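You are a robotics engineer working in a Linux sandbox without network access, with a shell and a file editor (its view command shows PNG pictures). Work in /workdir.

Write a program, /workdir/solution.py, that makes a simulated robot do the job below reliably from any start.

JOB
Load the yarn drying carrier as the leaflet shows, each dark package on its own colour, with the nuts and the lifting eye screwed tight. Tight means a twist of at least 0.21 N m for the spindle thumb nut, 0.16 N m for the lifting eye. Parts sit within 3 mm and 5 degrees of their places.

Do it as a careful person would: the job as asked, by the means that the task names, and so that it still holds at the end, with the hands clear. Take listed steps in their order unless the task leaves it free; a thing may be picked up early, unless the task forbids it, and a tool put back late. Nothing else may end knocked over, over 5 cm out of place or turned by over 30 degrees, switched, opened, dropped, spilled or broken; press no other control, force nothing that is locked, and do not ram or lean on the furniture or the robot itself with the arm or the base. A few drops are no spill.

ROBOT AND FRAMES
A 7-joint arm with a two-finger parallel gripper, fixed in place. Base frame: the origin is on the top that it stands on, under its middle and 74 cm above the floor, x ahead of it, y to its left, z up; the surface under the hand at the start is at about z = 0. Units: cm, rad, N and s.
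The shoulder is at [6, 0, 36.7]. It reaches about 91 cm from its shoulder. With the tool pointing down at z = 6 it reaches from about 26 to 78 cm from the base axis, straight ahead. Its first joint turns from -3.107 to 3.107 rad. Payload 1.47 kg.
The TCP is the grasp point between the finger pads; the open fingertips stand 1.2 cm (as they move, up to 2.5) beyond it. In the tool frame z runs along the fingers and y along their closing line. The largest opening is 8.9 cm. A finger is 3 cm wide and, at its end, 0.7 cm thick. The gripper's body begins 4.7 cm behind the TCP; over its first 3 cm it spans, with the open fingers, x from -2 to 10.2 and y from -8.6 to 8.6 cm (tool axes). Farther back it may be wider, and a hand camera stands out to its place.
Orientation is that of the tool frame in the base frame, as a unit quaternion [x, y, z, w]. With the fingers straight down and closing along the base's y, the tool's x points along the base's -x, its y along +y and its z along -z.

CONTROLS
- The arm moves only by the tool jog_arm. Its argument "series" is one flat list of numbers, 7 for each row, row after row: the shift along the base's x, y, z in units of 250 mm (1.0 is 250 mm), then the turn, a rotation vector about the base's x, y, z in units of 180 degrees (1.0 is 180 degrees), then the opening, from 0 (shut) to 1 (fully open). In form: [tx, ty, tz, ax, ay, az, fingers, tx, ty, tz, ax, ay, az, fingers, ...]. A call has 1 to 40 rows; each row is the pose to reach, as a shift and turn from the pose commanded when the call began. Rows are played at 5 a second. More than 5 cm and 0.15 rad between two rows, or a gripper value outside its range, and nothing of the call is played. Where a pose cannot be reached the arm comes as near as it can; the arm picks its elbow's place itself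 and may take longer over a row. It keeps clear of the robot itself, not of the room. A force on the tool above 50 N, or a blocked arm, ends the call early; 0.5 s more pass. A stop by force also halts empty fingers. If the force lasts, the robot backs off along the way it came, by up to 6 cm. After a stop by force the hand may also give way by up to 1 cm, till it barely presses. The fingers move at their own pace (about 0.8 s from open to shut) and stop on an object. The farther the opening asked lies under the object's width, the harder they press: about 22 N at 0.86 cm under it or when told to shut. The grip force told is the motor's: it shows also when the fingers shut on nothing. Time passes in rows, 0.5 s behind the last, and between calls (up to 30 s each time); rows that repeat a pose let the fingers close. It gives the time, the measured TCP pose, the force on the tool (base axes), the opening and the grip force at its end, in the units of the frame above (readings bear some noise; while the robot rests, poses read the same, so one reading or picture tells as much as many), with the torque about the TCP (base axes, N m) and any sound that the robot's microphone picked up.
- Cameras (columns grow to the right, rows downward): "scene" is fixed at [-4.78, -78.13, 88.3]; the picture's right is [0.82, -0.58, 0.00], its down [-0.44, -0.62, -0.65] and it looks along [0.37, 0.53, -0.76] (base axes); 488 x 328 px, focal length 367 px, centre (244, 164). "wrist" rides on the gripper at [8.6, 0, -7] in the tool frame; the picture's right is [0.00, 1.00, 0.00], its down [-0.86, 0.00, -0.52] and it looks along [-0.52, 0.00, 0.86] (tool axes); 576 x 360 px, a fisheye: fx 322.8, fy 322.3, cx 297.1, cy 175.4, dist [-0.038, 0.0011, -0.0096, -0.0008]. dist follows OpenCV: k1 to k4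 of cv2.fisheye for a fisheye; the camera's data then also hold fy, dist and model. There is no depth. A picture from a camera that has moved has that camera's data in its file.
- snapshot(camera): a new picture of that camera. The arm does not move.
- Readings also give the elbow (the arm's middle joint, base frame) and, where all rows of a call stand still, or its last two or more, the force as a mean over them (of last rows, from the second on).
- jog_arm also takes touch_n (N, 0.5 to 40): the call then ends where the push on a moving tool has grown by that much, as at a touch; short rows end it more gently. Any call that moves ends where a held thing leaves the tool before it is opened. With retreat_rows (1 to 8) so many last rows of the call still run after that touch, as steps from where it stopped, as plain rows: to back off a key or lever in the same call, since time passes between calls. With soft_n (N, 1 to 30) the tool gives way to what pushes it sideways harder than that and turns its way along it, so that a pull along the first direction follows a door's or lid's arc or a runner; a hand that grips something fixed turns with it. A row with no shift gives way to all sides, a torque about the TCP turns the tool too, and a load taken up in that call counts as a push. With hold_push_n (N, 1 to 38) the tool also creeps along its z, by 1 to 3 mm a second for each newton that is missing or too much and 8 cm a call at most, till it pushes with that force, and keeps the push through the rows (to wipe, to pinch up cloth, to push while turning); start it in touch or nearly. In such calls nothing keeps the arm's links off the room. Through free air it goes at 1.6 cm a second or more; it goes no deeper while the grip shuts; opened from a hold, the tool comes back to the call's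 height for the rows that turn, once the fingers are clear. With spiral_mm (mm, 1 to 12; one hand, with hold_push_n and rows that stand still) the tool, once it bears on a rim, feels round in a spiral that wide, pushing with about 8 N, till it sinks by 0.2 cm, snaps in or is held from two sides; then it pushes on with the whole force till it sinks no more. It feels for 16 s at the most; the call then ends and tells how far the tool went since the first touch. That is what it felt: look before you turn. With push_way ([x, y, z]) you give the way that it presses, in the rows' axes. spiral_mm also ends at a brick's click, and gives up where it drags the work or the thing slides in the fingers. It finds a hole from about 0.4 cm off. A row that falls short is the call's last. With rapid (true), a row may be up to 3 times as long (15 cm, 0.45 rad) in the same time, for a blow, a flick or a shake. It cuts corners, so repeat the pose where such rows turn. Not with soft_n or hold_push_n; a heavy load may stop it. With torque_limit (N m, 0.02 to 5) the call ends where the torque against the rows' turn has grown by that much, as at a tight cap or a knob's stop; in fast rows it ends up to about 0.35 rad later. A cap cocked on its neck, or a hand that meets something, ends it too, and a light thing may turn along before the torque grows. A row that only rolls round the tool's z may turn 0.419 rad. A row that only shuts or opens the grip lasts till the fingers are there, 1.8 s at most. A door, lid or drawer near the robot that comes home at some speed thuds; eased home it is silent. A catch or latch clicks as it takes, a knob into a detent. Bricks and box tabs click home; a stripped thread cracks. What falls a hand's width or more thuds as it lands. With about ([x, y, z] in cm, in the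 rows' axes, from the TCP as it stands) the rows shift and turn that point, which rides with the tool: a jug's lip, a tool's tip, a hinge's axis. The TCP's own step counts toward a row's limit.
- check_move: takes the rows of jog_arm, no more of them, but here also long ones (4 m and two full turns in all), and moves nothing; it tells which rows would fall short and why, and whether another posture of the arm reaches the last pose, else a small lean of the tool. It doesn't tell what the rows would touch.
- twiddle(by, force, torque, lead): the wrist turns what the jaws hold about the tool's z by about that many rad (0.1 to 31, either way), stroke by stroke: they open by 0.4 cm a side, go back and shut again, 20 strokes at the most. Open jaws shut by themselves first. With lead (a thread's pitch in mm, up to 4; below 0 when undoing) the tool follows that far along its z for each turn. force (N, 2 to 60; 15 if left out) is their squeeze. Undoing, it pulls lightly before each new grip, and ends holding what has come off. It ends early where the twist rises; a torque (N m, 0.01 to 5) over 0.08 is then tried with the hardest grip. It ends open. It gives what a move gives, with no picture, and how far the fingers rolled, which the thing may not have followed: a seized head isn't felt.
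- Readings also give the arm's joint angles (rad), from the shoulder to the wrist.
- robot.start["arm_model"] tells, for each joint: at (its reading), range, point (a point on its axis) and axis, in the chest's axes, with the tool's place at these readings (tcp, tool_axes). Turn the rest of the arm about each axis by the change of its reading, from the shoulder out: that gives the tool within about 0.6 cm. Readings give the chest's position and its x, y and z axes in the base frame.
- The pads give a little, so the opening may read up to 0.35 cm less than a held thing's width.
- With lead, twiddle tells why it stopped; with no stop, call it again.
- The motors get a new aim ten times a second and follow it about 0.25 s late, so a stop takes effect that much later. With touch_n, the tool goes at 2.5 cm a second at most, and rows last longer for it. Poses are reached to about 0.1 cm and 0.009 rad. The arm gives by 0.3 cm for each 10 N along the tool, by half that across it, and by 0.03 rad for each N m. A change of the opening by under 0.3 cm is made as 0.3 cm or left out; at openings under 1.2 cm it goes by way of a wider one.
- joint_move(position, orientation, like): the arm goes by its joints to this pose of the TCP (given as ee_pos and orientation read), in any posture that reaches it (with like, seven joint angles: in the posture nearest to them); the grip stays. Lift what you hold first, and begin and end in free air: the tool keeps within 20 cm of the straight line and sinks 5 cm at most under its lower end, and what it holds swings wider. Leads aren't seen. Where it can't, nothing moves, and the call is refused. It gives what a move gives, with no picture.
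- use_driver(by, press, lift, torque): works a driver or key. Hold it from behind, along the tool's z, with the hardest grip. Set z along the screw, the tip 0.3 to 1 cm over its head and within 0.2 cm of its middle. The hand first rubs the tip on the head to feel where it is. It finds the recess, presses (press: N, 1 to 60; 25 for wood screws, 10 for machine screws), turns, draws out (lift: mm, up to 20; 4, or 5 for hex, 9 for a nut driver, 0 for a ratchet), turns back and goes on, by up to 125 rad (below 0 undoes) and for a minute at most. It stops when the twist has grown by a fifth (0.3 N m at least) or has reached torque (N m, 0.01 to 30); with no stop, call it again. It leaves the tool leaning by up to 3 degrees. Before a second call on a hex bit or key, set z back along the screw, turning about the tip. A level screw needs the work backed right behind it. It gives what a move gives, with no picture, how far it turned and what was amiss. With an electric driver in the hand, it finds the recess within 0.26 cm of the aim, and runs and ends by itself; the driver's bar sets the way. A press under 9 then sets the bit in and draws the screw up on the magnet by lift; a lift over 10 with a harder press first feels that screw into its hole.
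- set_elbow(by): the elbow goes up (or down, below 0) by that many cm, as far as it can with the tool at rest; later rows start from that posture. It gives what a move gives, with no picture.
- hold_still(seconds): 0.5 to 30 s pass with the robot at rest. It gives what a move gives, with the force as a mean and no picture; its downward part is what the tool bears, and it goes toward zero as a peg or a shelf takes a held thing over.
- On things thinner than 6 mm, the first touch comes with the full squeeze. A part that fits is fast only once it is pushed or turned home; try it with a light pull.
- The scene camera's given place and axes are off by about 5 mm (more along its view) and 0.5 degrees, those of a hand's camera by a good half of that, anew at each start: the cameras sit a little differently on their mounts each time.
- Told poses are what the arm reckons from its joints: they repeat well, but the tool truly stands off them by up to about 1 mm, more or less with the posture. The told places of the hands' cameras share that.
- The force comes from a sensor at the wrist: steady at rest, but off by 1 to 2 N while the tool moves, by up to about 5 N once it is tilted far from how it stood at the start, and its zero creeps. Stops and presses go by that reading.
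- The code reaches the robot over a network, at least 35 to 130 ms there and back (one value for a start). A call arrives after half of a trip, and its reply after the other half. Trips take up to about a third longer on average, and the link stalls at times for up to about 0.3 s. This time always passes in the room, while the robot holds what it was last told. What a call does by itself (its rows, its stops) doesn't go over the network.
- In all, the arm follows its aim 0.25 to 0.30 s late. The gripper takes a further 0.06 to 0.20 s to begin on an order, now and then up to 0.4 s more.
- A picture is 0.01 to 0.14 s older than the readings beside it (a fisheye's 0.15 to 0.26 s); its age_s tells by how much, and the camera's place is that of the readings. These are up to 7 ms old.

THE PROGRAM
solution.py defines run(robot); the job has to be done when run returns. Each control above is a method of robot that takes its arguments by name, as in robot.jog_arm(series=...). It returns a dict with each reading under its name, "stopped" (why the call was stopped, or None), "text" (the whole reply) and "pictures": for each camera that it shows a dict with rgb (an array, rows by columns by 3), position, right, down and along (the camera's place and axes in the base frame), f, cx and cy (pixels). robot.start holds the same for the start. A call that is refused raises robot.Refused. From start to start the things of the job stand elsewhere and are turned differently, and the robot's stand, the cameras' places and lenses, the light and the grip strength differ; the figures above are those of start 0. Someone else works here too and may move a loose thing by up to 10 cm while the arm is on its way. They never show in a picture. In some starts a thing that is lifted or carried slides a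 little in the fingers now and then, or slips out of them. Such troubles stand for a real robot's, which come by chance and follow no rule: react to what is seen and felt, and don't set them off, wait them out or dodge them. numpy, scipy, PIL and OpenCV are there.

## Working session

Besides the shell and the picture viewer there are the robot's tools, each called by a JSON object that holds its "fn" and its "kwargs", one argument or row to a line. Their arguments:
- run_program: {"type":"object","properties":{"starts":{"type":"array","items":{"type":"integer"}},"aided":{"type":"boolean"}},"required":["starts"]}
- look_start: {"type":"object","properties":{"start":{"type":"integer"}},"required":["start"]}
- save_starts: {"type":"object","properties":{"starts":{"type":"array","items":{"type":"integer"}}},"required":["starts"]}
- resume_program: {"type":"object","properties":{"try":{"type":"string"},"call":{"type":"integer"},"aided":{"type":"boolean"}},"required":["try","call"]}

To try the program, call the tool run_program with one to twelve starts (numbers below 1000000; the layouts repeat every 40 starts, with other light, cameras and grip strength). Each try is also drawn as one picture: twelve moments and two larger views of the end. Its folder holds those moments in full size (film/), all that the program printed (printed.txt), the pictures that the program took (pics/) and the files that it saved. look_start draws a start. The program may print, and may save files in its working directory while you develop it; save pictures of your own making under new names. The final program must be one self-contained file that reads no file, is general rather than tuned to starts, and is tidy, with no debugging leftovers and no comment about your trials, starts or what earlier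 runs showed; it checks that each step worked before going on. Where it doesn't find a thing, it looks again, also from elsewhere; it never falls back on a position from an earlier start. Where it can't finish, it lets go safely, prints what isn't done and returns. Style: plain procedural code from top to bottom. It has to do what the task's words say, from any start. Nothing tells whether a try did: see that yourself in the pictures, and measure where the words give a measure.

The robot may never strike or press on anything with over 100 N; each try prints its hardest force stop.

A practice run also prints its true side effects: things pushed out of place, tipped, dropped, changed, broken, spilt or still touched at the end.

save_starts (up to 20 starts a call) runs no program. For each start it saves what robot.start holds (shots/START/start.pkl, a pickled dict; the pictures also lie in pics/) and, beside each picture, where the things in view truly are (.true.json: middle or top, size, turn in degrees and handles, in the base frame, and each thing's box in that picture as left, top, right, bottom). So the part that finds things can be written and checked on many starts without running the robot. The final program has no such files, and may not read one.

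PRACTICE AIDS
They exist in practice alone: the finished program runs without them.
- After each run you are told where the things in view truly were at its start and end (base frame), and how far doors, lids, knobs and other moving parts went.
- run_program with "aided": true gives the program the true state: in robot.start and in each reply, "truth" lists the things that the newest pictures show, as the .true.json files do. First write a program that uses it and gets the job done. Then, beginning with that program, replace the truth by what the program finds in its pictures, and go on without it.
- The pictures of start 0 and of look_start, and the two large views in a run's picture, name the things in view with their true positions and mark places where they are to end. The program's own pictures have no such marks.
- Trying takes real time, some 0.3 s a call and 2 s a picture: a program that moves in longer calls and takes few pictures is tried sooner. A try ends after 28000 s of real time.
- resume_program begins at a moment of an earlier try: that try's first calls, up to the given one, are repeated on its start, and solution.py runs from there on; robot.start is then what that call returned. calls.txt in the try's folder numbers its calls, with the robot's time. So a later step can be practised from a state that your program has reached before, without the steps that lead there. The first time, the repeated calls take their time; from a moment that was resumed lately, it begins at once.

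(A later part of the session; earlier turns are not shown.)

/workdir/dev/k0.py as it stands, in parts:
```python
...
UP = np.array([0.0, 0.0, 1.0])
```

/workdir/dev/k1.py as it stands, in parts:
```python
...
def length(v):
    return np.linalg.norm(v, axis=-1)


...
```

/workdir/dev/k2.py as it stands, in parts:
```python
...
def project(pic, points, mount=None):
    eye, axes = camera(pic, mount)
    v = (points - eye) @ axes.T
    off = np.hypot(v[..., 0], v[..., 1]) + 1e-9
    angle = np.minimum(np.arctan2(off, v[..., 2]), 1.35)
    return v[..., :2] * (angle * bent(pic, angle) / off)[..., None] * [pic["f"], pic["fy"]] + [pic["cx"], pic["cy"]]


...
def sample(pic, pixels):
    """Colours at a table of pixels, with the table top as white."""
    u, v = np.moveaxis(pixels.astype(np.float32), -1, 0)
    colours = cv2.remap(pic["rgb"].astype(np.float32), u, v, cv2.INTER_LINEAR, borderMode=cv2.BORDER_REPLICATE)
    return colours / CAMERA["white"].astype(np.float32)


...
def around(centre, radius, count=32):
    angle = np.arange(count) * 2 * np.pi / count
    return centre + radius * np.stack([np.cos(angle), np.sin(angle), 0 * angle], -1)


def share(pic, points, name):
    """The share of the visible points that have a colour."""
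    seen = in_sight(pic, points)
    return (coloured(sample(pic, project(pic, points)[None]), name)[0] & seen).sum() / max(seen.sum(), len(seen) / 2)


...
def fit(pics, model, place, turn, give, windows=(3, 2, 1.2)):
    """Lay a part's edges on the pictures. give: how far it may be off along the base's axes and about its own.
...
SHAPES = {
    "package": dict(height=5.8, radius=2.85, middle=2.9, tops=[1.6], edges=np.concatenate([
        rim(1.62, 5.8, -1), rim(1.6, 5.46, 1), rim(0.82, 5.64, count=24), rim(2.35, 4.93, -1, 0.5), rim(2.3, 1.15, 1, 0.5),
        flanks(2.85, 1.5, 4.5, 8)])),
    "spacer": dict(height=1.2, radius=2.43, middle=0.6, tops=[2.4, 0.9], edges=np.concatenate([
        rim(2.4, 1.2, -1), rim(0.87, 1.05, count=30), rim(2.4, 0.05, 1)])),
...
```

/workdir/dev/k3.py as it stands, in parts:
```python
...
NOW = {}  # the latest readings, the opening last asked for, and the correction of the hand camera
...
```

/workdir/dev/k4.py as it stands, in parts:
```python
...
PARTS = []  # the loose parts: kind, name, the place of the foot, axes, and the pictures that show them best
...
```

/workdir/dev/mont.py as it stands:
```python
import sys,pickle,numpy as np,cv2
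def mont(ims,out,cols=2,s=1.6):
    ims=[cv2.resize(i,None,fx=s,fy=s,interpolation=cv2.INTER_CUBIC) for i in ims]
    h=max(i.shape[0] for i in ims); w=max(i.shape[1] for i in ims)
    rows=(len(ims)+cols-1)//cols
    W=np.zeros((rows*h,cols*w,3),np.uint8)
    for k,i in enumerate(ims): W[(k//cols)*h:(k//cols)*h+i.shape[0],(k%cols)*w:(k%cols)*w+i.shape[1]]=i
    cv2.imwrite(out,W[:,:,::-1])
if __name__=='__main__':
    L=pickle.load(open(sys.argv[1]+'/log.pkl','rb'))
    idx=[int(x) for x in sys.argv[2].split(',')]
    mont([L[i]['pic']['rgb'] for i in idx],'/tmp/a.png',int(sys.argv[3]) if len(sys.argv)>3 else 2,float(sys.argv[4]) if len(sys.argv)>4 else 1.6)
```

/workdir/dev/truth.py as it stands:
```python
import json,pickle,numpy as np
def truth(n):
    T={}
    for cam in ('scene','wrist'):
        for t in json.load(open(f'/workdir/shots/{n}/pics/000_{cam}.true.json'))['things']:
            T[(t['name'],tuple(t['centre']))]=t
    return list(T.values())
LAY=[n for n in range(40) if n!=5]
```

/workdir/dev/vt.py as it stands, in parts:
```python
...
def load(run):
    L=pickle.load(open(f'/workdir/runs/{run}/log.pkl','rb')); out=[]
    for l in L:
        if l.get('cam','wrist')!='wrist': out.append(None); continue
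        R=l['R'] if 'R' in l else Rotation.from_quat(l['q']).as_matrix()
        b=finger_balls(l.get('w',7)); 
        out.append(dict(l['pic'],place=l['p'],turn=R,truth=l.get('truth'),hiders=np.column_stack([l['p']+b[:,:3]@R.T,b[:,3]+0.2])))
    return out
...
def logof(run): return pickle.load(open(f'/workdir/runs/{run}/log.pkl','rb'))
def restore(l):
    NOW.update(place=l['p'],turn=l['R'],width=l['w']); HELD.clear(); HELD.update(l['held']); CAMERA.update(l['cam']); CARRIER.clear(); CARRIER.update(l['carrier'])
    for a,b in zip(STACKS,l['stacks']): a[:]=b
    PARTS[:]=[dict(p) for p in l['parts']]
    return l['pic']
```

```bash
cd /workdir; for s in 0 41 48 12; do echo == $s; grep -n "= False\|= None\|> do_step\|REFUSED" runs/018_start$s/trace.txt | cut -c1-120 | awk '/do_step/{last=$0; p=0; next} {if(!p){print last; p=1}; print}' | head -42; done
```

```text
== 0
115: > do_step 0 spacer spacer t=185
132:    REFUSED joint_move [-1.87 -0.43  0.36  2.42 -1.31 -0.02 -0.17] [-2.58 -0.75  0.99  2.32 -2.52 -1.35  0.45] it fo
133:    REFUSED joint_move [-1.87 -0.43  0.36  2.42 -1.31 -0.02 -0.17] [-2.23 -0.59  0.67  2.37 -1.92 -0.68  0.14] it fo
138:    < aim { } 0 = None
139:   < hover  = False
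140:  < slip_on  = False
143:    REFUSED joint_move [-2.54 -0.71  0.98  2.31 -2.55 -1.32  0.5 ] [-2.41 -1.33 -0.03  2.55 -1.22 -0.18  1.43] it fo
144:    REFUSED joint_move [-2.43 -0.99  0.46  2.42 -1.93 -0.72  0.99] [-2.41 -1.33 -0.03  2.55 -1.22 -0.18  1.43] it fo
184:    REFUSED joint_move [-2.01 -0.36  0.43  2.35 -1.33  0.   -0.38] [-2.58 -0.76  0.99  2.32 -2.52 -1.35  0.45] it fo
185:    REFUSED joint_move [-2.01 -0.36  0.43  2.35 -1.33  0.   -0.38] [-2.3  -0.56  0.71  2.34 -1.92 -0.67  0.03] it fo
202: > do_step 1 spacer spacer t=351
231:    < shows_seated { } 1 spacer = False
235:    < shows_seated { } 1 spacer = False
239:    < shows_seated { } 1 spacer = False
240:   < seated  = False
241:  < slip_on  = False
309: > do_step 2 spacer spacer t=589
445:   REFUSED joint_move [-1.26  0.39 -0.22  1.56  0.67  1.28 -1.81] [-0.34  0.29 -0.28  1.75  2.   -0.28 -1.5 ] it fou
== 41
123: > do_step 0 spacer spacer t=205
140:    REFUSED joint_move [-0.91  0.21  1.63  2.05  1.48 -0.24  0.96] [-0.54  0.74  2.11  2.28  2.5  -1.35  0.3 ] it fo
141:    REFUSED joint_move [-0.91  0.21  1.63  2.05  1.48 -0.24  0.96] [-0.73  0.48  1.87  2.17  1.99 -0.79  0.63] it fo
189: > do_step 2 spacer spacer t=280
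218:    < shows_seated { } 2 spacer = False
222:    < shows_seated { } 2 spacer = False
226:    < shows_seated { } 2 spacer = False
227:   < seated  = False
228:  < slip_on  = False
241:   < eye_in  = None
244:   REFUSED joint_move [ 1.52  0.14 -0.35  1.96  1.92 -0.31 -1.46] [ 1.31  0.13 -0.61  1.93  0.66  1.23 -1.9 ] it fou
== 48

11:  < eye_in  = None
316: > do_step 0 plate plate t=409
333:    REFUSED joint_move [ 1.84  0.72 -2.16  2.31 -2.54 -1.33 -1.41] [ 1.12  0.04 -1.12  1.84 -1.08  0.23 -1.71] it fo
334:    REFUSED joint_move [ 1.47  0.38 -1.64  2.07 -1.82 -0.55 -1.56] [ 1.12  0.04 -1.12  1.84 -1.08  0.23 -1.71] it fo
349:    < shows_seated { } 0 plate = False
357: > do_step 1 plate plate t=466
370:   < shut_on {plate [ 27.42 -20.72   0.01]} 5.24 = False
375:   < recheck { } {plate [ 27.42 -20.72   0.01]} = False
379:   < recheck { } {plate [ 27.42 -20.72   0.01]} = False
380:  < take  = False
393:   < eye_in  = None
396:   < eye_in  = None
424:    REFUSED joint_move [-0.95  0.04  1.22  2.06  1.28 -0.45 -2.16] [ 0.63 -0.51 -0.04  2.48 -0.02  1.17 -2.55] it fo
425:    REFUSED joint_move [-0.95  0.04  1.22  2.06  1.28 -0.45 -2.16] [-0.16 -0.23  0.59  2.27  0.63  0.36 -2.36] it fo
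429:   < hover  = False
430:  < slip_on  = False
443:   < eye_in  = None
446:   < eye_in  = None
479:  < take  = False
492:   < eye_in  = None
533:   < hover  = False
534:  < slip_on  = False
547:   < eye_in  = None
596:    < shows_seated { } 1 plate = False
604: > do_step 2 plate plate t=1176
617:   < eye_in  = None
620:   < eye_in  = None
651:   < eye_in  = None
654:   < eye_in  = None
685:   < eye_in  = None
688:   < eye_in  = None
719:   < eye_in  = None
722:   < eye_in  = None
753:   < eye_in  = None
== 12
20: > do_step 0 package green t=67
37:    REFUSED joint_move [ 0.32 -0.37  0.04  2.37  0.01  1.14  0.88] [ 0.89 -0.49 -0.14  2.21  1.39 -0.19  0.64] it fou
38:    REFUSED joint_move [ 0.59 -0.43 -0.04  2.29  0.71  0.48  0.75] [ 0.89 -0.49 -0.14  2.21  1.39 -0.19  0.64] it fou
39:    REFUSED joint_move [ 0.94 -0.5  -0.17  2.23  1.34 -0.2   0.67] [ 1.7  -0.76 -0.99  2.32  2.51 -1.35 -0.28] it fou
40:    REFUSED joint_move [ 0.94 -0.5  -0.17  2.23  1.34 -0.2   0.67] [ 1.32 -0.63 -0.58  2.27  1.93 -0.78  0.19] it fou
120: > do_step 0 spacer spacer t=200
137:    REFUSED joint_move [-0.81 -0.4  -0.08  2.39 -0.03  1.15 -1.66] [-1.49  0.17  0.3   2.06 -1.38 -0.4  -0.43] it fo
138:    REFUSED joint_move [-1.02 -0.11 -0.02  2.22 -0.72  0.39 -1.04] [-1.49  0.17  0.3   2.06 -1.38 -0.4  -0.43] it fo
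139:    REFUSED joint_move [-1.44  0.17  0.25  2.05 -1.38 -0.41 -0.42] [-1.73 -0.74  0.99  2.31 -2.53 -1.34  0.27] it fo
217: > do_step 0 package yellow t=314
234:    REFUSED joint_move [ 0.16 -0.07  0.05  2.08  0.    1.13 -1.1 ] [ 0.77 -0.6  -0.59  2.62  1.23 -0.08 -1.32] it fo
235:    REFUSED joint_move [ 0.81 -0.61 -0.62  2.63  1.21 -0.1  -1.31] [ 1.68 -0.76 -0.99  2.32  2.51 -1.35 -0.05] it fo
236:    REFUSED joint_move [ 0.81 -0.61 -0.62  2.63  1.21 -0.1  -1.31] [ 1.24 -0.68 -0.8   2.47  1.86 -0.73 -0.68] it fo
316: > do_step 0 plate plate t=431
333:    REFUSED joint_move [-1.77 -0.75  0.44  2.58  0.31  1.28 -2.33] [-1.95 -0.82  0.59  2.42 -1.37 -0.21 -0.89] it fo
334:    REFUSED joint_move [-1.81 -0.76  0.48  2.49 -0.59  0.56 -1.56] [-1.95 -0.82  0.59  2.42 -1.37 -0.21 -0.89] it fo
335:    REFUSED joint_move [-1.93 -0.81  0.58  2.43 -1.32 -0.19 -0.94] [-1.71 -0.76  0.98  2.32 -2.51 -1.35  0.01] it fo
336:    REFUSED joint_move [-1.93 -0.81  0.58  2.43 -1.32 -0.19 -0.94] [-1.82 -0.79  0.78  2.37 -1.92 -0.77 -0.47] it fo
383: > do_step 2 plate plate t=508
400:    REFUSED joint_move [-2.65  0.57  2.13  2.26  2.64 -1.25 -1.05] [-1.34  0.39  1.02  1.9   1.47 -0.26 -1.3 ] it fo
401:    REFUSED joint_move [-1.98  0.49  1.58  2.08  2.04 -0.77 -1.16] [-1.34  0.39  1.02  1.9   1.47 -0.26 -1.3 ] it fo
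402:    REFUSED joint_move [-1.38  0.44  1.09  1.88  1.5  -0.3  -1.35] [-0.18 -0.65 -0.02  2.57 -0.02  1.22 -0.97] it fo
403:    REFUSED joint_move [-1.38  0.44  1.09  1.88  1.5  -0.3  -1.35] [-0.78 -0.11  0.53  2.22  0.74  0.46 -1.16] it fo
404:    REFUSED joint_move [-1.38  0.44  1.09  1.88  1.5  -0.3  -1.35] [-1.08  0.17  0.81  2.05  1.12  0.08 -1.26] it fo
405:    REFUSED joint_move [-1.38  0.44  1.09  1.88  1.5  -0.3  -1.35] [-1.3   0.37  0.51  1.52  0.88  0.03 -1.41] it fo
420: > do_step 0 nut nut t=551
423:  < take  = False
436:   < eye_in  = None
439:   < eye_in  = None
460:   < recheck { } {nut [ 11.45 -18.71   0.5 ]} = False
461:  < take  = False
474:   < eye_in  = None
477:   < eye_in  = None
498:   < recheck { } {nut [  3.04 -25.85   0.5 ]} = False
499:  < take  = False
512:   < eye_in  = None
515:   < eye_in  = None
529:  < take  = False
542:   < eye_in  = None
545:   < eye_in  = None
566:   < recheck { } {nut [ 11.43 -18.7    0.5 ]} = False
567:  < take  = False
```

```bash
cd /workdir; f() { sed -n "$2" runs/018_start$1/trace.txt | grep -v "< recheck\|REFUSED" | cut -c1-190 | sed 's/STOP stopped in/STOP/; s/jog_arm//'; }; f 48 '357,381p;404,432p;465,480p'; echo; f 48 '516,535p'
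```

```text
 > do_step 1 plate plate t=466
  > take {plate [ 27.47 -20.69   0.  ]} t=466
   way 89 rank 0 cost 2.7 z[-0.  0. -1.] x[ 1. -0. -0.] q[-0.71  0.4   0.04  2.78  0.44 -0.04 -1.1 ]
   snap 54 [ 27.5  -20.68  33.92]
     fit recheck ([ 27.52 -20.63   0.6 ], z[-0. -0.  1.], 0.73)
     fit recheck ([ 27.55 -20.78   0.6 ], z[-0.06  0.22  0.97], 0.77)
   snap 55 [ 27.45 -20.71  10.42]
     fit recheck ([ 27.42 -20.72   0.61], z[-0.  0.  1.], 0.67)
     fit recheck ([ 27.39 -20.65   0.6 ], z[ 0.03 -0.08  1.  ], 0.67)
   #301  {'touch_n': 5} p [ 27.42 -20.69   2.43] w 6.47 F [0.4, -0.5, 0.1] T [0.07, 0.05, 0.01]   
   < reach_down  = True
   < shut_on {plate [ 27.42 -20.72   0.01]} 5.24 = False
   way 85 rank 0 cost 2.9 z[ 0. -0. -1.] x[ 0.26 -0.97  0.  ] q[-0.68  0.41  0.05  2.76  0.57 -0.03  0.1 ]
   snap 56 [ 27.44 -20.73  33.96]
     fit recheck ([ 27.35 -20.73   0.61], z[-0.  0.  1.], 0.06)
     fit recheck ([ 27.35 -20.71   0.61], z[-0.01 -0.    1.  ], 0.06)
   snap 57 [ 27.43 -20.71  10.4 ]
     fit recheck ([ 27.4  -20.77   0.61], z[-0.  0.  1.], 0.05)
     fit recheck ([ 27.43 -20.76   0.61], z[ 0.05 -0.02  1.  ], 0.06)
  < take  = False
  > free_hand  t=491
   snap 75 [ 25.32 -55.91  34.54]
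   < eye_in  = {eye [37.03 35.01  2.16]}
  < survey  = True
    found [27.33 23.71 -0.  ] missing [] spots [array([10., 37.]), array([ 9., 46.]), array([ 1., 41.]), array([25., 56.]), array([35.,  2.]), array([ 2., 32.])] [('nut', array([22.4,  5.6, 
  > take {plate [ 18.99 -19.93   0.  ]} t=578
   way 42 rank 0 cost 3.1 z[ 0.  0. -1.] x[-0. -1. -0.] q[-1.66  0.66  0.88  2.78  1.4  -0.5  -0.7 ]
   snap 76 [ 19.63 -20.91  34.  ]
     fit recheck ([ 18.99 -19.94   0.6 ], z[ 0. -0.  1.], 0.82)
     fit recheck ([ 18.97 -19.88   0.6 ], z[ 0.03 -0.12  0.99], 0.89)
   snap 77 [ 19.04 -19.92  10.46]
     fit recheck ([ 18.85 -19.97   0.6 ], z[0. 0. 1.], 0.53)
     fit recheck ([ 18.86 -19.98   0.6 ], z[0.   0.02 1.  ], 0.55)
   #377  {'touch_n': 5} p [ 18.83 -19.96   2.4 ] w 6.47 F [0.4, -0.5, -0.2] T [0.08, 0.06, 0.01]   
   < reach_down  = True
   < shut_on {plate [ 18.85 -19.97  -0.  ]} 5.24 = True
  < take  = True
  > slip_on 1 t=611
   > hover 1 15.95 t=611
    #383 joint_move  p [65.06 14.28 47.94] w 1.59 F [0.7, -0.2, -0.6] T [0.01, -0.04, 0.0] STOP the held thing left the tool; the commanded pose is now the measured one {'heard': 'thud'} 
    way 137 rank 0 cost 0.8 z[ 0.  0. -1.] x[-1.   -0.01 -0.  ] q[ 0.65 -0.32 -0.01  2.84 -0.01  0.63 -2.5 ]
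    snap 78 [33.41 17.77 22.79]
   < hover  = False
  < slip_on  = False
  > free_hand  t=626
  < free_hand  = True
  > take {plate [30.03 -2.95  0.5 ]} t=764
   way 66 rank 0 cost 2.7 z[ 0. -0. -1.] x[-0.26  0.97 -0.  ] q[-0.11  0.33 -0.04  2.97 -0.07 -0.16 -1.9 ]
   snap 103 [30.88 -3.09 34.  ]
     fit recheck ([29.94 -2.94  1.1 ], z[-0.  0.  1.], 0.86)
     fit recheck ([29.89 -2.84  1.1 ], z[ 0.06 -0.11  0.99], 0.81)
   snap 104 [29.95 -2.96 10.93]
     fit recheck ([29.99 -2.89  1.1 ], z[ 0. -0.  1.], 0.61)
     fit recheck ([29.94 -2.91  1.1 ], z[0.06 0.02 1.  ], 0.63)
   #478  {'touch_n': 5} p [30.   -2.8   2.96] w 6.47 F [0.6, -0.4, 0.5] T [0.06, 0.09, 0.01]   
   < reach_down  = True
   < shut_on {plate [29.99 -2.89  0.5 ]} 5.24 = True
   #481   p [30.27 -2.94 18.15] w 0.0 F [0.7, -0.2, 0.5] T [0.04, 0.12, 0.0] STOP row 4: the held thing left the tool; the commanded pose is now the measured one {'stopped 
  < take  = False
  > free_hand  t=796

   snap 129 [30.8  -3.16 34.02]
     fit recheck ([29.91 -2.98  1.1 ], z[0. 0. 1.], 0.82)
     fit recheck ([29.91 -2.87  1.1 ], z[ 0.01 -0.12  0.99], 0.79)
   snap 130 [30.   -2.99 10.88]
     fit recheck ([29.95 -2.97  1.1 ], z[ 0. -0.  1.], 0.62)
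     fit recheck ([29.9  -3.03  1.1 ], z[0.08 0.05 1.  ], 0.66)
   #571  {'touch_n': 5} p [29.94 -2.91  2.93] w 6.47 F [1.1, 0.0, 0.5] T [0.02, 0.16, 0.01]   
   < reach_down  = True
   < shut_on {plate [29.95 -2.97  0.5 ]} 5.24 = True
  < take  = True
  > slip_on 1 t=970
   > hover 1 15.95 t=970
    #575 joint_move  p [33.61  4.62 34.48] w 0.11 F [0.7, -1.4, -0.3] T [0.16, 0.12, 0.0] STOP the held thing left the tool; the commanded pose is now the measured one {'heard': 'thud'} 
    way 130 rank 0 cost 0.2 z[-0.  0. -1.] x[-1.  0.  0.] q[ 0.64 -0.33 -0.    2.83 -0.    0.63 -2.5 ]
    snap 131 [33.36 17.64 22.83]
   < hover  = False
  < slip_on  = False
  > free_hand  t=979
```

View /workdir/runs/018_start48/film.png

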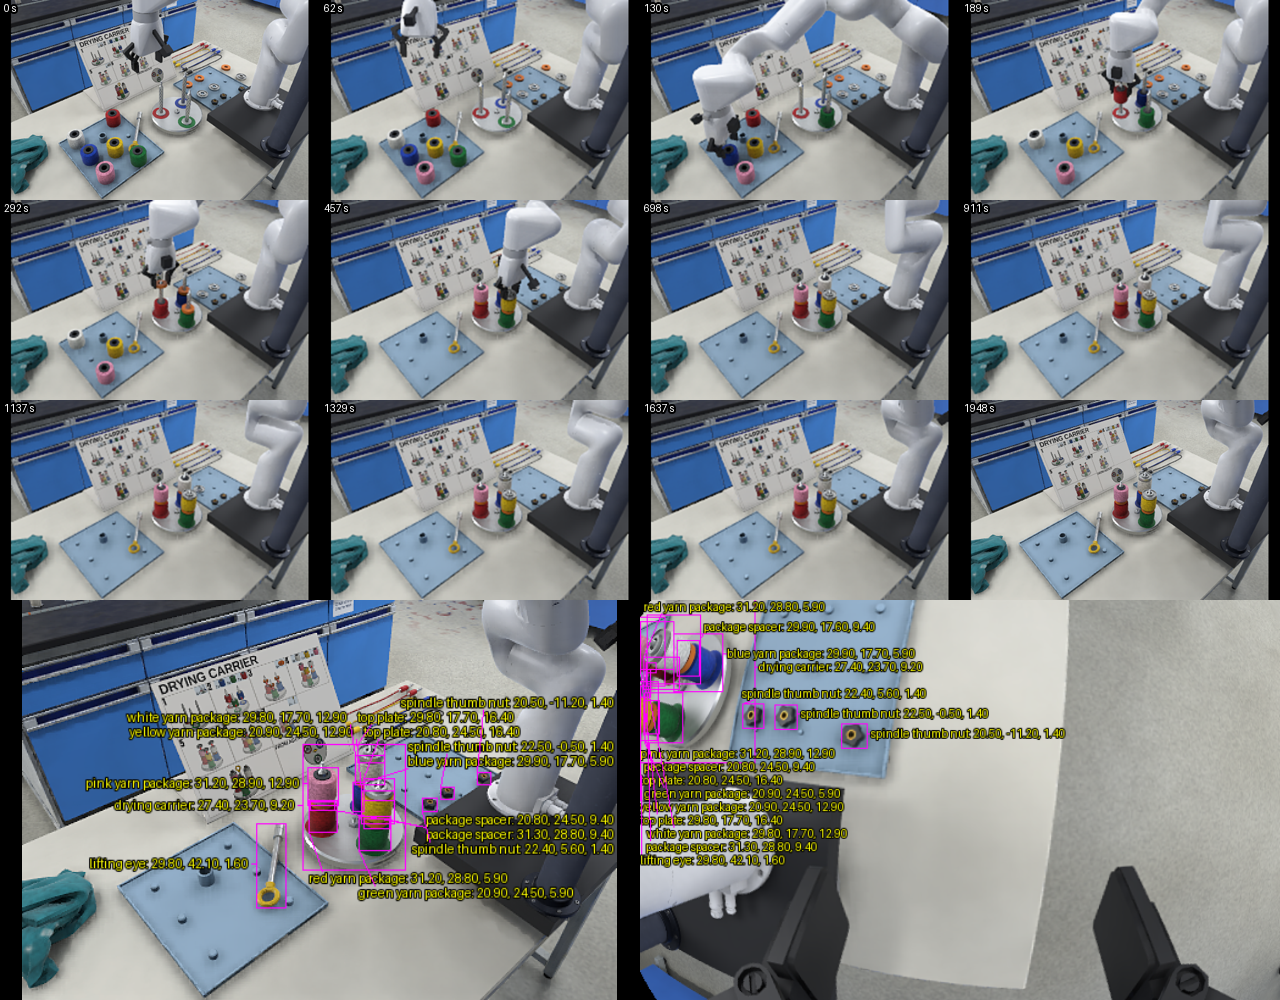

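```bash
cd /workdir; cat > dev/t1.py <<'E'
from vt import *
L=logof('018_start48')
last=None
for i,l in enumerate(L):
    T=l['truth']
    pl=sorted((tuple(np.round(t['centre'],1)),round(t['tilt'])) for t in T if 'plate' in t['name'])
    if i in(0,3,8,50,53,54,55,56,57,60,66,76,77,78,85,90,103,104,110,118,129,130,131,140,150): print(i,round(l['t']),pl)
ims=[L[i]['pic']['rgb'] for i in (55,57,77,104)]
cv2.imwrite('/workdir/pics/a.png',np.vstack([np.hstack(ims[:2]),np.hstack(ims[2:])])[...,::-1])
E
cd dev; python3 t1.py; cd ..; grep -h -A3 "take {plate" runs/018_start*/trace.txt | head -0; for s in 0 41 3 48 10 12 54 15; do grep -A40 "> do_step . plate" runs/018_start$s/trace.txt | grep "held \[" | cut -c1-120 | sed "s/^/$s/"; done; grep -n "Side\|side" runs/018_start48/*.txt | head -3 | cut -c1-300; ls runs/018_start48
```

```text
0 7 [((np.float64(27.4), np.float64(-20.7), np.float64(0.6)), 0), ((np.float64(30.0), np.float64(-3.0), np.float64(1.1)), 0), ((np.float64(30.0), np.float64(5.2), np.float64(1.1)), 0)]
3 18 [((np.float64(27.4), np.float64(-20.7), np.float64(0.6)), 0), ((np.float64(30.0), np.float64(-3.0), np.float64(1.1)), 0), ((np.float64(30.0), np.float64(5.2), np.float64(1.1)), 0)]
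8 49 [((np.float64(27.4), np.float64(-20.7), np.float64(0.6)), 0), ((np.float64(30.0), np.float64(-3.0), np.float64(1.1)), 0), ((np.float64(30.0), np.float64(5.2), np.float64(1.1)), 0)]
50 419 [((np.float64(27.4), np.float64(-20.7), np.float64(0.6)), 0), ((np.float64(30.0), np.float64(-3.0), np.float64(1.1)), 0), ((np.float64(30.0), np.float64(5.2), np.float64(1.1)), 0)]
53 466 [((np.float64(20.8), np.float64(24.5), np.float64(16.4)), 0), ((np.float64(27.4), np.float64(-20.7), np.float64(0.6)), 0), ((np.float64(30.0), np.float64(-3.0), np.float64(1.1)), 0)]
54 471 [((np.float64(20.8), np.float64(24.5), np.float64(16.4)), 0), ((np.float64(27.4), np.float64(-20.7), np.float64(0.6)), 0), ((np.float64(30.0), np.float64(-3.0), np.float64(1.1)), 0)]
55 474 [((np.float64(20.8), np.float64(24.5), np.float64(16.4)), 0), ((np.float64(27.4), np.float64(-20.7), np.float64(0.6)), 0), ((np.float64(30.0), np.float64(-3.0), np.float64(1.1)), 0)]
56 488 [((np.float64(18.9), np.float64(-20.0), np.float64(0.6)), 0), ((np.float64(20.8), np.float64(24.5), np.float64(16.4)), 0), ((np.float64(30.0), np.float64(-3.0), np.float64(1.1)), 0)]
57 491 [((np.float64(18.9), np.float64(-20.0), np.float64(0.6)), 0), ((np.float64(20.8), np.float64(24.5), np.float64(16.4)), 0), ((np.float64(30.0), np.float64(-3.0), np.float64(1.1)), 0)]
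60 505 [((np.float64(18.9), np.float64(-20.0), np.float64(0.6)), 0), ((np.float64(20.8), np.float64(24.5), np.float64(16.4)), 0), ((np.float64(30.0), np.float64(-3.0), np.float64(1.1)), 0)]
66 538 [((np.float64(18.9), np.float64(-20.0), np.float64(0.6)), 0), ((np.float64(20.8), np.float64(24.5), np.float64(16.4)), 0), ((np.float64(30.0), np.float64(-3.0), np.float64(1.1)), 0)]
76 598 [((np.float64(18.9), np.float64(-20.0), np.float64(0.6)), 0), ((np.float64(20.8), np.float64(24.5), np.float64(16.4)), 0), ((np.float64(30.0), np.float64(-3.0), np.float64(1.1)), 0)]
77 602 [((np.float64(18.9), np.float64(-20.0), np.float64(0.6)), 0), ((np.float64(20.8), np.float64(24.5), np.float64(16.4)), 0), ((np.float64(30.0), np.float64(-3.0), np.float64(1.1)), 0)]
78 626 [((np.float64(20.8), np.float64(24.5), np.float64(16.4)), 0), ((np.float64(30.0), np.float64(-3.0), np.float64(1.1)), 0), ((np.float64(71.5), np.float64(21.5), np.float64(-73.4)), 0)]
85 658 [((np.float64(20.8), np.float64(24.5), np.float64(16.4)), 0), ((np.float64(30.0), np.float64(-3.0), np.float64(1.1)), 0), ((np.float64(71.5), np.float64(21.5), np.float64(-73.4)), 0)]
90 698 [((np.float64(20.8), np.float64(24.5), np.float64(16.4)), 0), ((np.float64(30.0), np.float64(-3.0), np.float64(1.1)), 0), ((np.float64(71.5), np.float64(21.5), np.float64(-73.4)), 0)]
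103 784 [((np.float64(20.8), np.float64(24.5), np.float64(16.4)), 0), ((np.float64(30.0), np.float64(-3.0), np.float64(1.1)), 0), ((np.float64(71.5), np.float64(21.5), np.float64(-73.4)), 0)]
104 787 [((np.float64(20.8), np.float64(24.5), np.float64(16.4)), 0), ((np.float64(30.0), np.float64(-3.0), np.float64(1.1)), 0), ((np.float64(71.5), np.float64(21.5), np.float64(-73.4)), 0)]
110 825 [((np.float64(20.8), np.float64(24.5), np.float64(16.4)), 0), ((np.float64(30.0), np.float64(-3.1), np.float64(1.1)), 0), ((np.float64(71.5), np.float64(21.5), np.float64(-73.4)), 0)]
118 880 [((np.float64(20.8), np.float64(24.5), np.float64(16.4)), 0), ((np.float64(30.0), np.float64(-3.1), np.float64(1.1)), 0), ((np.float64(71.5), np.float64(21.5), np.float64(-73.4)), 0)]
129 957 [((np.float64(20.8), np.float64(24.5), np.float64(16.4)), 0), ((np.float64(30.0), np.float64(-3.1), np.float64(1.1)), 0), ((np.float64(71.5), np.float64(21.5), np.float64(-73.4)), 0)]
130 961 [((np.float64(20.8), np.float64(24.5), np.float64(16.4)), 0), ((np.float64(30.0), np.float64(-3.1), np.float64(1.1)), 0), ((np.float64(71.5), np.float64(21.5), np.float64(-73.4)), 0)]
131 979 [((np.float64(20.8), np.float64(24.5), np.float64(16.4)), 0), ((np.float64(33.6), np.float64(3.5), np.float64(1.1)), 0), ((np.float64(71.5), np.float64(21.5), np.float64(-73.4)), 0)]
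140 1032 [((np.float64(20.8), np.float64(24.5), np.float64(16.4)), 0), ((np.float64(33.6), np.float64(3.5), np.float64(1.1)), 0), ((np.float64(71.5), np.float64(21.5), np.float64(-73.4)), 0)]
150 1095 [((np.float64(20.8), np.float64(24.5), np.float64(16.4)), 0), ((np.float64(33.6), np.float64(3.5), np.float64(1.1)), 0), ((np.float64(71.5), np.float64(21.5), np.float64(-73.4)), 0)]
3      held [ 0.   -0.    2.48] [-0.  0. -1.] -> [ 0.29 -0.06  2.13] [-0. -0. -1.]
3      held [ 0.01 -0.    2.43] [ 0.  0. -1.] -> [ 0.22 -0.01  2.09] [ 0.  0. -1.]
3      held [-0.02  0.    2.43] [-0. -0. -1.] -> [0.09 0.05 2.1 ] [-0.  0. -1.]
48      held [ 0.08 -0.    2.4 ] [ 0.  0. -1.] -> [0.37 0.15 2.04] [ 0. -0. -1.]
10      held [ 0.06 -0.    2.4 ] [-0.  0. -1.] -> [ 0.3  -0.01  2.03] [-0.  0. -1.]
10      held [ 0.03 -0.    2.4 ] [-0.  0. -1.] -> [ 0.15 -0.04  2.03] [-0. -0. -1.]
12      held [ 0.03 -0.    2.41] [-0.  0. -1.] -> [0.2  0.06 2.12] [-0. -0. -1.]
12      held [-0.02  0.    2.48] [-0. -0. -1.] -> [0.17 0.04 2.24] [-0.  0. -1.]
12      held [ 0.02 -0.    2.4 ] [ 0.  0. -1.] -> [ 0.37 -0.    2.13] [ 0. -0. -1.]
54      held [-0.01 -0.    2.41] [-0.  0. -1.] -> [0.2  0.1  2.12] [-0.  0. -1.]
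54      held [ 0.01 -0.    2.45] [-0.  0. -1.] -> [0.13 0.14 2.15] [-0.  0. -1.]
15      held [0.03 0.   2.42] [ 0.01 -0.   -1.  ] -> [0.22 0.06 2.18] [ 0.01 -0.   -1.  ]
15      held [0.04 0.   2.45] [ 0. -0. -1.] -> [0.26 0.09 2.13] [ 0. -0. -1.]
15      held [-0.02 -0.    2.42] [-0.  0. -1.] -> [0.18 0.01 2.01] [-0. -0. -1.]
runs/018_start48/trace.txt:344:   #284 jog_arm {'hold_push_n': 5, 'spiral_mm': 4, 'push_way': [0, 0, -1]} p [20.84 24.51 18.22] w 5.03 F [0.9, -0.1, 0.8] T [0.02, 0.05, 0.01] STOP stopped in row 5: it sank and bears again, or is held from two sides; the commanded pose is now the measured o {'the too
calls.txt
film
film.png
log.pkl
pics
printed.txt
solution.py
trace.txt
```

View /workdir/pics/a.png

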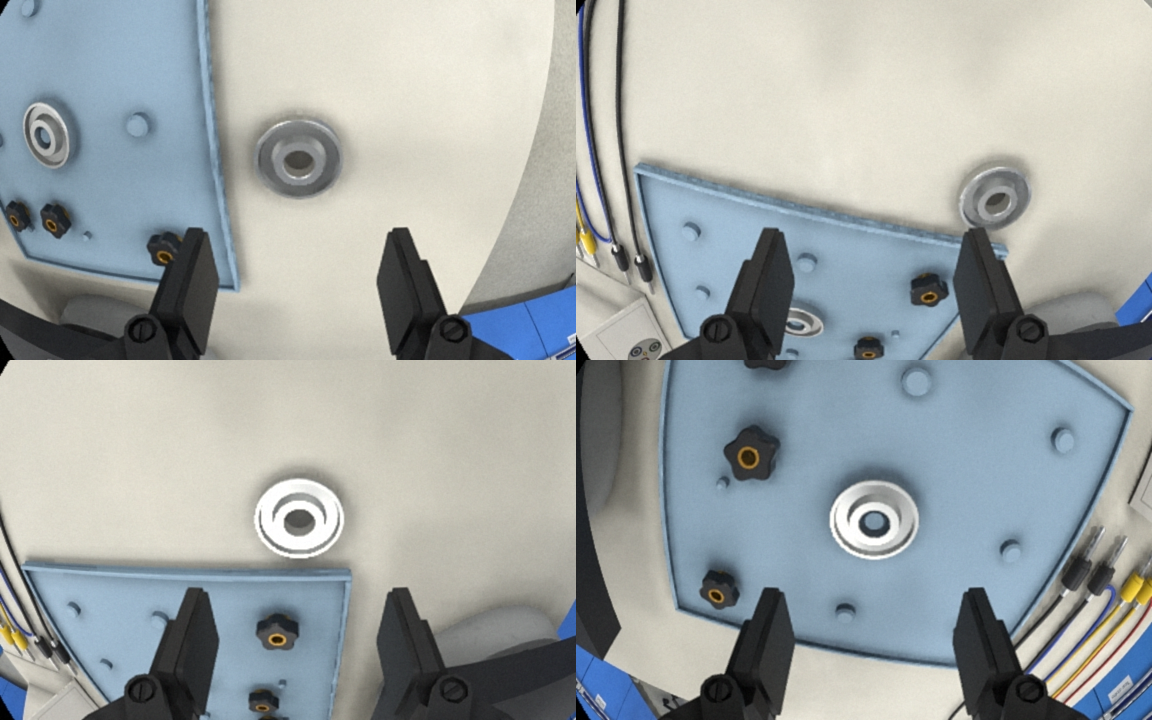

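```bash
cd /workdir; cat > dev/t1.py <<'E'
from vt import *
for s in (0,41,3,48,10,12,54,15):
    L=logof(f'018_start{s}'); out={}
    for l in L:
        h=l['held']
        if h: out.setdefault(h['kind'],[]).append((round(h['width'],2),round(l['w'],2)))
    print(s,'mount',L[-1]['cam']['mount'][:3],{k:[x[1] for x in v] for k,v in out.items()})
E
cd dev; python3 t1.py; cd ..; cat runs/018_start48/printed.txt | tail; grep -n "#30[0-5]\|#48[01]\|#57[1-5]" runs/018_start48/trace.txt | cut -c1-250; python3 - <<'E'
import pickle
for n in (0,3,10,12,15,8):
    s=pickle.load(open(f'/workdir/shots/{n}/start.pkl','rb')); print(n,[k for k in s][:30] if n==0 else '', s['gripper_force'])
E
```

```text
0 mount [ 0.02 -0.1  -0.18] {'package': [5.65, 5.61, 5.67], 'spacer': [4.68, 4.64, 4.83, 4.83, 4.72]}
41 mount [ 0.09  0.03 -0.44] {'package': [5.57, 5.57, 5.68], 'spacer': [4.64, 4.88, 4.88]}
3 mount [ 0.22  0.04 -0.27] {'package': [5.52, 5.6, 5.52, 5.52, 5.64, 5.68, 5.6], 'spacer': [4.68, 4.68, 4.88], 'plate': [5.24, 5.04, 5.04], 'nut': [3.08]}
48 mount [ 0.08 -0.3   0.02] {'package': [5.51, 5.51, 5.7, 5.7, 5.59, 5.7, 5.55], 'spacer': [4.66, 4.88, 4.88], 'plate': [5.14, 0.0, 0.0, 5.29]}
10 mount [-0.26  0.21 -0.36] {'package': [5.68, 5.6, 5.56, 5.64, 5.68, 5.68, 5.68], 'spacer': [4.64, 4.88, 4.64], 'plate': [5.04, 5.24, 5.28], 'nut': [3.12, 2.96]}
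12 mount [ 0.22  0.23 -0.12] {'package': [5.52, 5.52, 5.56, 5.52, 5.69, 5.59], 'spacer': [4.63, 4.8, 4.88], 'plate': [5.04, 5.28, 5.04]}
54 mount [ 0.08 -0.18 -0.21] {'package': [5.52, 5.59, 5.47, 5.69, 5.59, 5.64], 'spacer': [4.87, 4.87, 4.75], 'plate': [5.28, 5.09, 5.09], 'nut': [3.12]}
15 mount [ 0.06  0.31 -0.28] {'package': [5.55, 5.55, 5.67, 5.67, 5.67, 5.55], 'spacer': [4.65, 4.65, 4.68], 'plate': [5.28, 5.16, 5.19], 'nut': [3.09, 3.12]}
Not done: plate, nut, nut, nut, eye
stacks [4, 4, 3, 0] t 1948 cpu 457
368:   #301 jog_arm {'touch_n': 5} p [ 27.42 -20.69   2.43] w 6.47 F [0.4, -0.5, 0.1] T [0.07, 0.05, 0.01]   
478:   #481 jog_arm  p [30.27 -2.94 18.15] w 0.0 F [0.7, -0.2, 0.5] T [0.04, 0.12, 0.0] STOP stopped in row 4: the held thing left the tool; the commanded pose is now the measured one {'stopped in row 4': 'the held thing left the tool; the commanded 
524:   #571 jog_arm {'touch_n': 5} p [29.94 -2.91  2.93] w 6.47 F [1.1, 0.0, 0.5] T [0.02, 0.16, 0.01]   
530:    #575 joint_move  p [33.61  4.62 34.48] w 0.11 F [0.7, -1.4, -0.3] T [0.16, 0.12, 0.0] STOP the held thing left the tool; the commanded pose is now the measured one {'heard': 'thud'} 
0 ['stopped', 'text', 't', 'ee_pos', 'orientation', 'wrist_force', 'wrist_torque', 'width', 'gripper_force', 'joint angles', 'elbow', 'chest position', 'chest axes', 'pictures', 'arm_model'] 0.1
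3  0.0
10  0.1
12  0.1
15  0.0
8  0.1
```

```bash
cd /workdir; f() { sed -n "$2" runs/018_start$1/trace.txt | grep -v "< recheck\|REFUSED" | cut -c1-190 | sed 's/STOP stopped in/STOP/; s/jog_arm//'; }; f 0 '130,152p;216,241p'; echo; f 41 '203,228p'; echo; f 12 '420,423p;452,461p;490,499p;520,529p'; echo; f 10 '615,625p;646,656p'
```

```text
  > slip_on 0 t=201
   > hover 0 11.57 t=201
    way 125 rank 0 cost 1.5 z[ 0.  0. -1.] x[0.7  0.71 0.  ] q[-2.74 -0.62  1.54  2.69 -2.14 -0.76  0.3 ]
    snap 26 [ 18.26 -20.5   22.71]
    < measure_held { } = True
      held [ 0.02 -0.    2.43] [ 0.  0. -1.] -> [-0.09  0.11  2.85] [ 0. -0. -1.]
    < aim { } 0 = None
   < hover  = False
  < slip_on  = False
  > free_hand  t=211
   > put_down  t=213
    way 135 rank 0 cost 0.6 z[-0. -0. -1.] x[-0.71 -0.71  0.  ] q[-1.55  0.38 -0.    2.75 -0.3   0.01  1.1 ]
    snap 27 [  8.74 -31.07  34.02]
    #140  {'touch_n': 3} p [  8.75 -31.07   2.6 ] w 4.64 F [-0.1, -0.2, 0.6] T [0.02, -0.02, -0.01] STOP row 15: the force on the tool changed by as much as was asked; the 
    #141  {'touch_n': 4.5} p [  8.75 -31.06   2.6 ] w 4.64 F [0.0, 0.1, 0.7] T [0.03, 0.0, -0.01] STOP row 3: the force on the tool changed by as much as was asked; the com
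    #142  {'touch_n': 6} p [  8.7  -31.11   2.59] w 4.64 F [-0.2, -0.1, 1.1] T [0.05, 0.01, -0.01] STOP row 3: the force on the tool changed by as much as was asked; the co
   < put_down  = True
  < free_hand  = True
  > survey  t=238
  < take  = True
  > slip_on 1 t=371
   > hover 1 11.56 t=371
    way 130 rank 0 cost 0.4 z[-0. -0. -1.] x[ 0.97  0.26 -0.  ] q[-1.52 -0.06  0.77  2.74  0.1   0.45 -1.1 ]
    snap 46 [ 26.53 -24.04  22.84]
    < measure_held { } = True
      held [ 0.06 -0.    2.44] [-0.  0. -1.] -> [-0.11  0.05  2.69] [-0. -0. -1.]
    < aim { } 1 = [ 30.05 -23.18  -0.  ]
   < hover  = True
   #232  {'touch_n': 7} p [ 30.13 -23.19  18.62] w 4.81 F [0.4, -0.2, -0.2] T [0.07, 0.04, -0.01] STOP row 8: the force on the tool changed by as much as was asked; the com
   #233  {'touch_n': 8.5} p [ 30.13 -23.12  17.88] w 4.64 F [0.7, 0.2, -0.4] T [0.06, 0.0, -0.02] STOP row 4: the force on the tool changed by as much as was asked; the com
   #234  {'touch_n': 10} p [ 30.11 -23.14  17.68] w 4.64 F [0.0, 0.7, 1.5] T [0.07, 0.02, -0.01] STOP row 3: the force on the tool changed by as much as was asked; the comm
   > seated 1 spacer t=382
    snap 47 [ 26.79 -23.96  24.01]
      fit shows_seated ([ 30.29 -23.04   8.81], z[0. 0. 1.], 0.29)
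    < shows_seated { } 1 spacer = False
    snap 48 [ 21.16 -27.25  34.57]
    < aim { } 1 = [ 30.05 -23.15  -0.  ]
      fit shows_seated ([ 30.03 -23.12   8.78], z[0. 0. 1.], 0.26)
    < shows_seated { } 1 spacer = False
    snap 49 [ 33.78 -14.15  34.53]
    < aim { } 1 = [ 29.99 -23.21  -0.  ]
      fit shows_seated ([ 29.94 -23.18   8.83], z[ 0. -0.  1.], 0.23)
    < shows_seated { } 1 spacer = False
   < seated  = False
  < slip_on  = False

  < take  = True
  > slip_on 2 t=297
   > hover 2 11.51 t=297
    way 122 rank 0 cost 0.4 z[ 0. -0. -1.] x[-0.51  0.86 -0.  ] q[ 0.21 -0.03  0.61  2.71  0.02  0.45 -1.3 ]
    snap 34 [31.18 22.   22.72]
    < measure_held { } = True
      held [-0.06  0.    2.49] [-0. -0. -1.] -> [-0.24  0.12  2.61] [-0.  0. -1.]
    < aim { } 2 = [29.43 24.92  0.  ]
   < hover  = True
   #186  {'touch_n': 7} p [29.24 25.06 18.65] w 4.88 F [-0.2, -0.1, 0.1] T [0.03, -0.02, 0.0] STOP row 9: the force on the tool changed by as much as was asked; the command
   #187  {'touch_n': 8.5} p [29.22 25.01 18.07] w 4.88 F [0.9, -1.3, 0.5] T [-0.03, 0.03, 0.0] STOP row 4: the force on the tool changed by as much as was asked; the comman
   #188  {'touch_n': 10} p [29.22 25.03 17.93] w 4.85 F [-0.2, 0.5, 0.2] T [-0.01, 0.06, -0.01] STOP row 3: the force on the tool changed by as much as was asked; the comma
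   > seated 2 spacer t=310
    snap 35 [30.93 22.06 23.92]
      fit shows_seated ([29.29 25.2   8.63], z[-0.  0.  1.], 0.35)
    < shows_seated { } 2 spacer = False
    snap 36 [33.69 16.06 34.62]
    < aim { } 2 = [29.55 24.91  0.  ]
      fit shows_seated ([29.62 24.55  8.71], z[ 0. -0.  1.], 0.41)
    < shows_seated { } 2 spacer = False
    snap 37 [20.47 28.56 34.56]
    < aim { } 2 = [29.41 24.87  0.  ]
      fit shows_seated ([29.62 24.78  8.91], z[ 0. -0.  1.], 0.22)
    < shows_seated { } 2 spacer = False
   < seated  = False
  < slip_on  = False

 > do_step 0 nut nut t=551
  > take {nut [ 14.7 -14.3   0.5]} t=551
   way 0 None
  < take  = False
   way 48 rank 0 cost 3.9 z[ 0.1   0.17 -0.98] x[-0.49 -0.85 -0.2 ] q[-2.29  0.79  1.04  2.69  1.84 -0.55 -1.1 ]
   snap 78 [ 12.71 -24.05  33.99]
     fit recheck ([ 11.45 -18.71   1.35], z[-0. -0.  1.], 0.91)
     fit recheck ([ 11.45 -18.71   1.35], z[-0. -0.  1.], 0.91)
   snap 79 [ 11.31 -19.07  11.43]
     fit recheck ([ 11.51 -18.63   1.35], z[0. 0. 1.], 0.95)
     fit recheck ([ 11.51 -18.63   1.35], z[0. 0. 1.], 0.95)
  < take  = False
   way 36 rank 0 cost 1.9 z[-0. -0. -1.] x[ 0.71  0.71 -0.  ] q[-1.67  0.33 -0.08  2.92 -0.23 -0.11 -2.3 ]
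   snap 98 [  3.13 -25.65  33.96]
     fit recheck ([  3.04 -25.85   1.35], z[0. 0. 1.], 0.84)
     fit recheck ([  3.04 -25.85   1.35], z[0. 0. 1.], 0.84)
   snap 99 [  3.08 -26.    11.16]
     fit recheck ([  3.06 -25.93   1.35], z[-0. -0.  1.], 0.93)
     fit recheck ([  3.06 -25.93   1.35], z[-0. -0.  1.], 0.93)
  < take  = False
   snap 114 [24.92 56.07 34.59]
   snap 115 [60.06 24.01 34.53]
   snap 116 [ 60.34 -23.5   34.62]
   snap 117 [ 25.29 -55.97  34.56]
   < eye_in  = {eye [66.62 25.7   1.72]}
  < survey  = True
    found [30.55 -5.08 -0.  ] missing [] spots [array([49., 13.]), array([31., 21.]), array([37., 28.]), array([ 22., -27.]), array([28., 30.]), array([35., 37.])] [('nut', array([ 14.6, -14
  > take {nut [ 14.63 -14.24   0.5 ]} t=886
   way 0 None
  < take  = False

  > take {nut [ 20.59 -21.17   0.5 ]} t=906
   way 48 rank 0 cost 2.3 z[-0. -0. -1.] x[ 0.  1. -0.] q[-0.63  0.51 -0.59  2.64 -1.82 -0.28 -0.9 ]
   snap 83 [ 20.6  -21.19  34.02]
     fit recheck ([ 20.59 -21.23   1.35], z[0. 0. 1.], 0.90)
     fit recheck ([ 20.59 -21.23   1.35], z[0. 0. 1.], 0.90)
   snap 84 [ 20.59 -21.08  11.13]
     fit recheck ([ 20.61 -21.29   1.35], z[ 0. -0.  1.], 0.95)
     fit recheck ([ 20.61 -21.29   1.35], z[ 0. -0.  1.], 0.95)
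  < take  = False
  > take {nut [23.42 -3.75  0.5 ]} t=985
   way 22 rank 0 cost 4.9 z[ 0.  0. -1.] x[-0. -1. -0.] q[ 1.86 -1.11 -2.03  2.96  1.2  -1.03  0.1 ]
   snap 97 [30.46 -5.16 34.02]
     fit recheck ([23.42 -3.64  1.35], z[ 0. -0.  1.], 0.89)
     fit recheck ([23.42 -3.64  1.35], z[ 0. -0.  1.], 0.89)
   snap 98 [23.46 -3.86 11.11]
     fit recheck ([23.35 -3.62  1.35], z[-0.  0.  1.], 0.96)
     fit recheck ([23.35 -3.62  1.35], z[-0.  0.  1.], 0.96)
  < take  = False
```

```bash
cd /workdir; cat > dev/t1.py <<'E'
from vt import *
L=logof('018_start12'); print(L[30]['truth'][0]); 
ims=[]
for s,i in ((12,79),(12,99),(10,84),(10,98),(0,26),(41,35)):
    L=logof(f'018_start{s}'); pic=restore(L[i]); ims.append(pic['rgb'])
    if s in(12,10):
        n=min((p for p in PARTS if p['name']=='nut'),key=lambda p:length((p['place']-NOW['place'])[:2]))
        pl,_,q=fit([pic],SHAPES['nut']['edges'],n['place'],np.eye(3),[.5,.5,.03,0,0,0],(6,3,2,1.2)); top=pl+1.7*UP
        for r,nm in((.5,'brass'),(1.05,'dark')):
            c=sample(pic,project(pic,around(top,r))[None]); h=cv2.cvtColor(c,cv2.COLOR_RGB2HSV)[0]
            print(s,i,nm,share(pic,around(top,r),nm),np.percentile(h,[20,50,80],axis=0).T.ravel())
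cv2.imwrite('/workdir/pics/a.png',np.vstack([np.hstack(ims[k:k+2]) for k in (0,2,4)])[...,::-1])
E
cd dev; python3 t1.py
```

```text
{'name': 'drying carrier', 'centre': [30.6, -5.2, 9.2], 'size': [21.0, 21.0, 18.3], 'yaw': -135.0, 'tilt': 0, 'foot_top_z': [0.0, 18.3]}
12 79 brass 1.0 [41.33 43.68 46.25  0.47  0.5   0.55  1.16  1.21  1.27]
12 79 dark 0.125 [221.4  225.02 227.52   0.08   0.08   0.09   0.49   0.54   0.59]
12 99 brass 1.0 [43.73 44.95 45.99  0.48  0.5   0.52  1.    1.07  1.11]
12 99 dark 0.40625 [221.54 224.66 228.73   0.08   0.09   0.1    0.46   0.49   0.54]
10 84 brass 1.0 [46.02 46.75 47.54  0.45  0.48  0.49  1.01  1.04  1.05]
10 84 dark 0.4375 [216.15 226.44 237.9    0.06   0.07   0.08   0.46   0.49   0.51]
10 98 brass 1.0 [47.94 50.03 51.31  0.34  0.36  0.39  1.05  1.08  1.11]
10 98 dark 0.0 [220.87 228.85 237.71   0.06   0.07   0.08   0.53   0.55   0.57]
```

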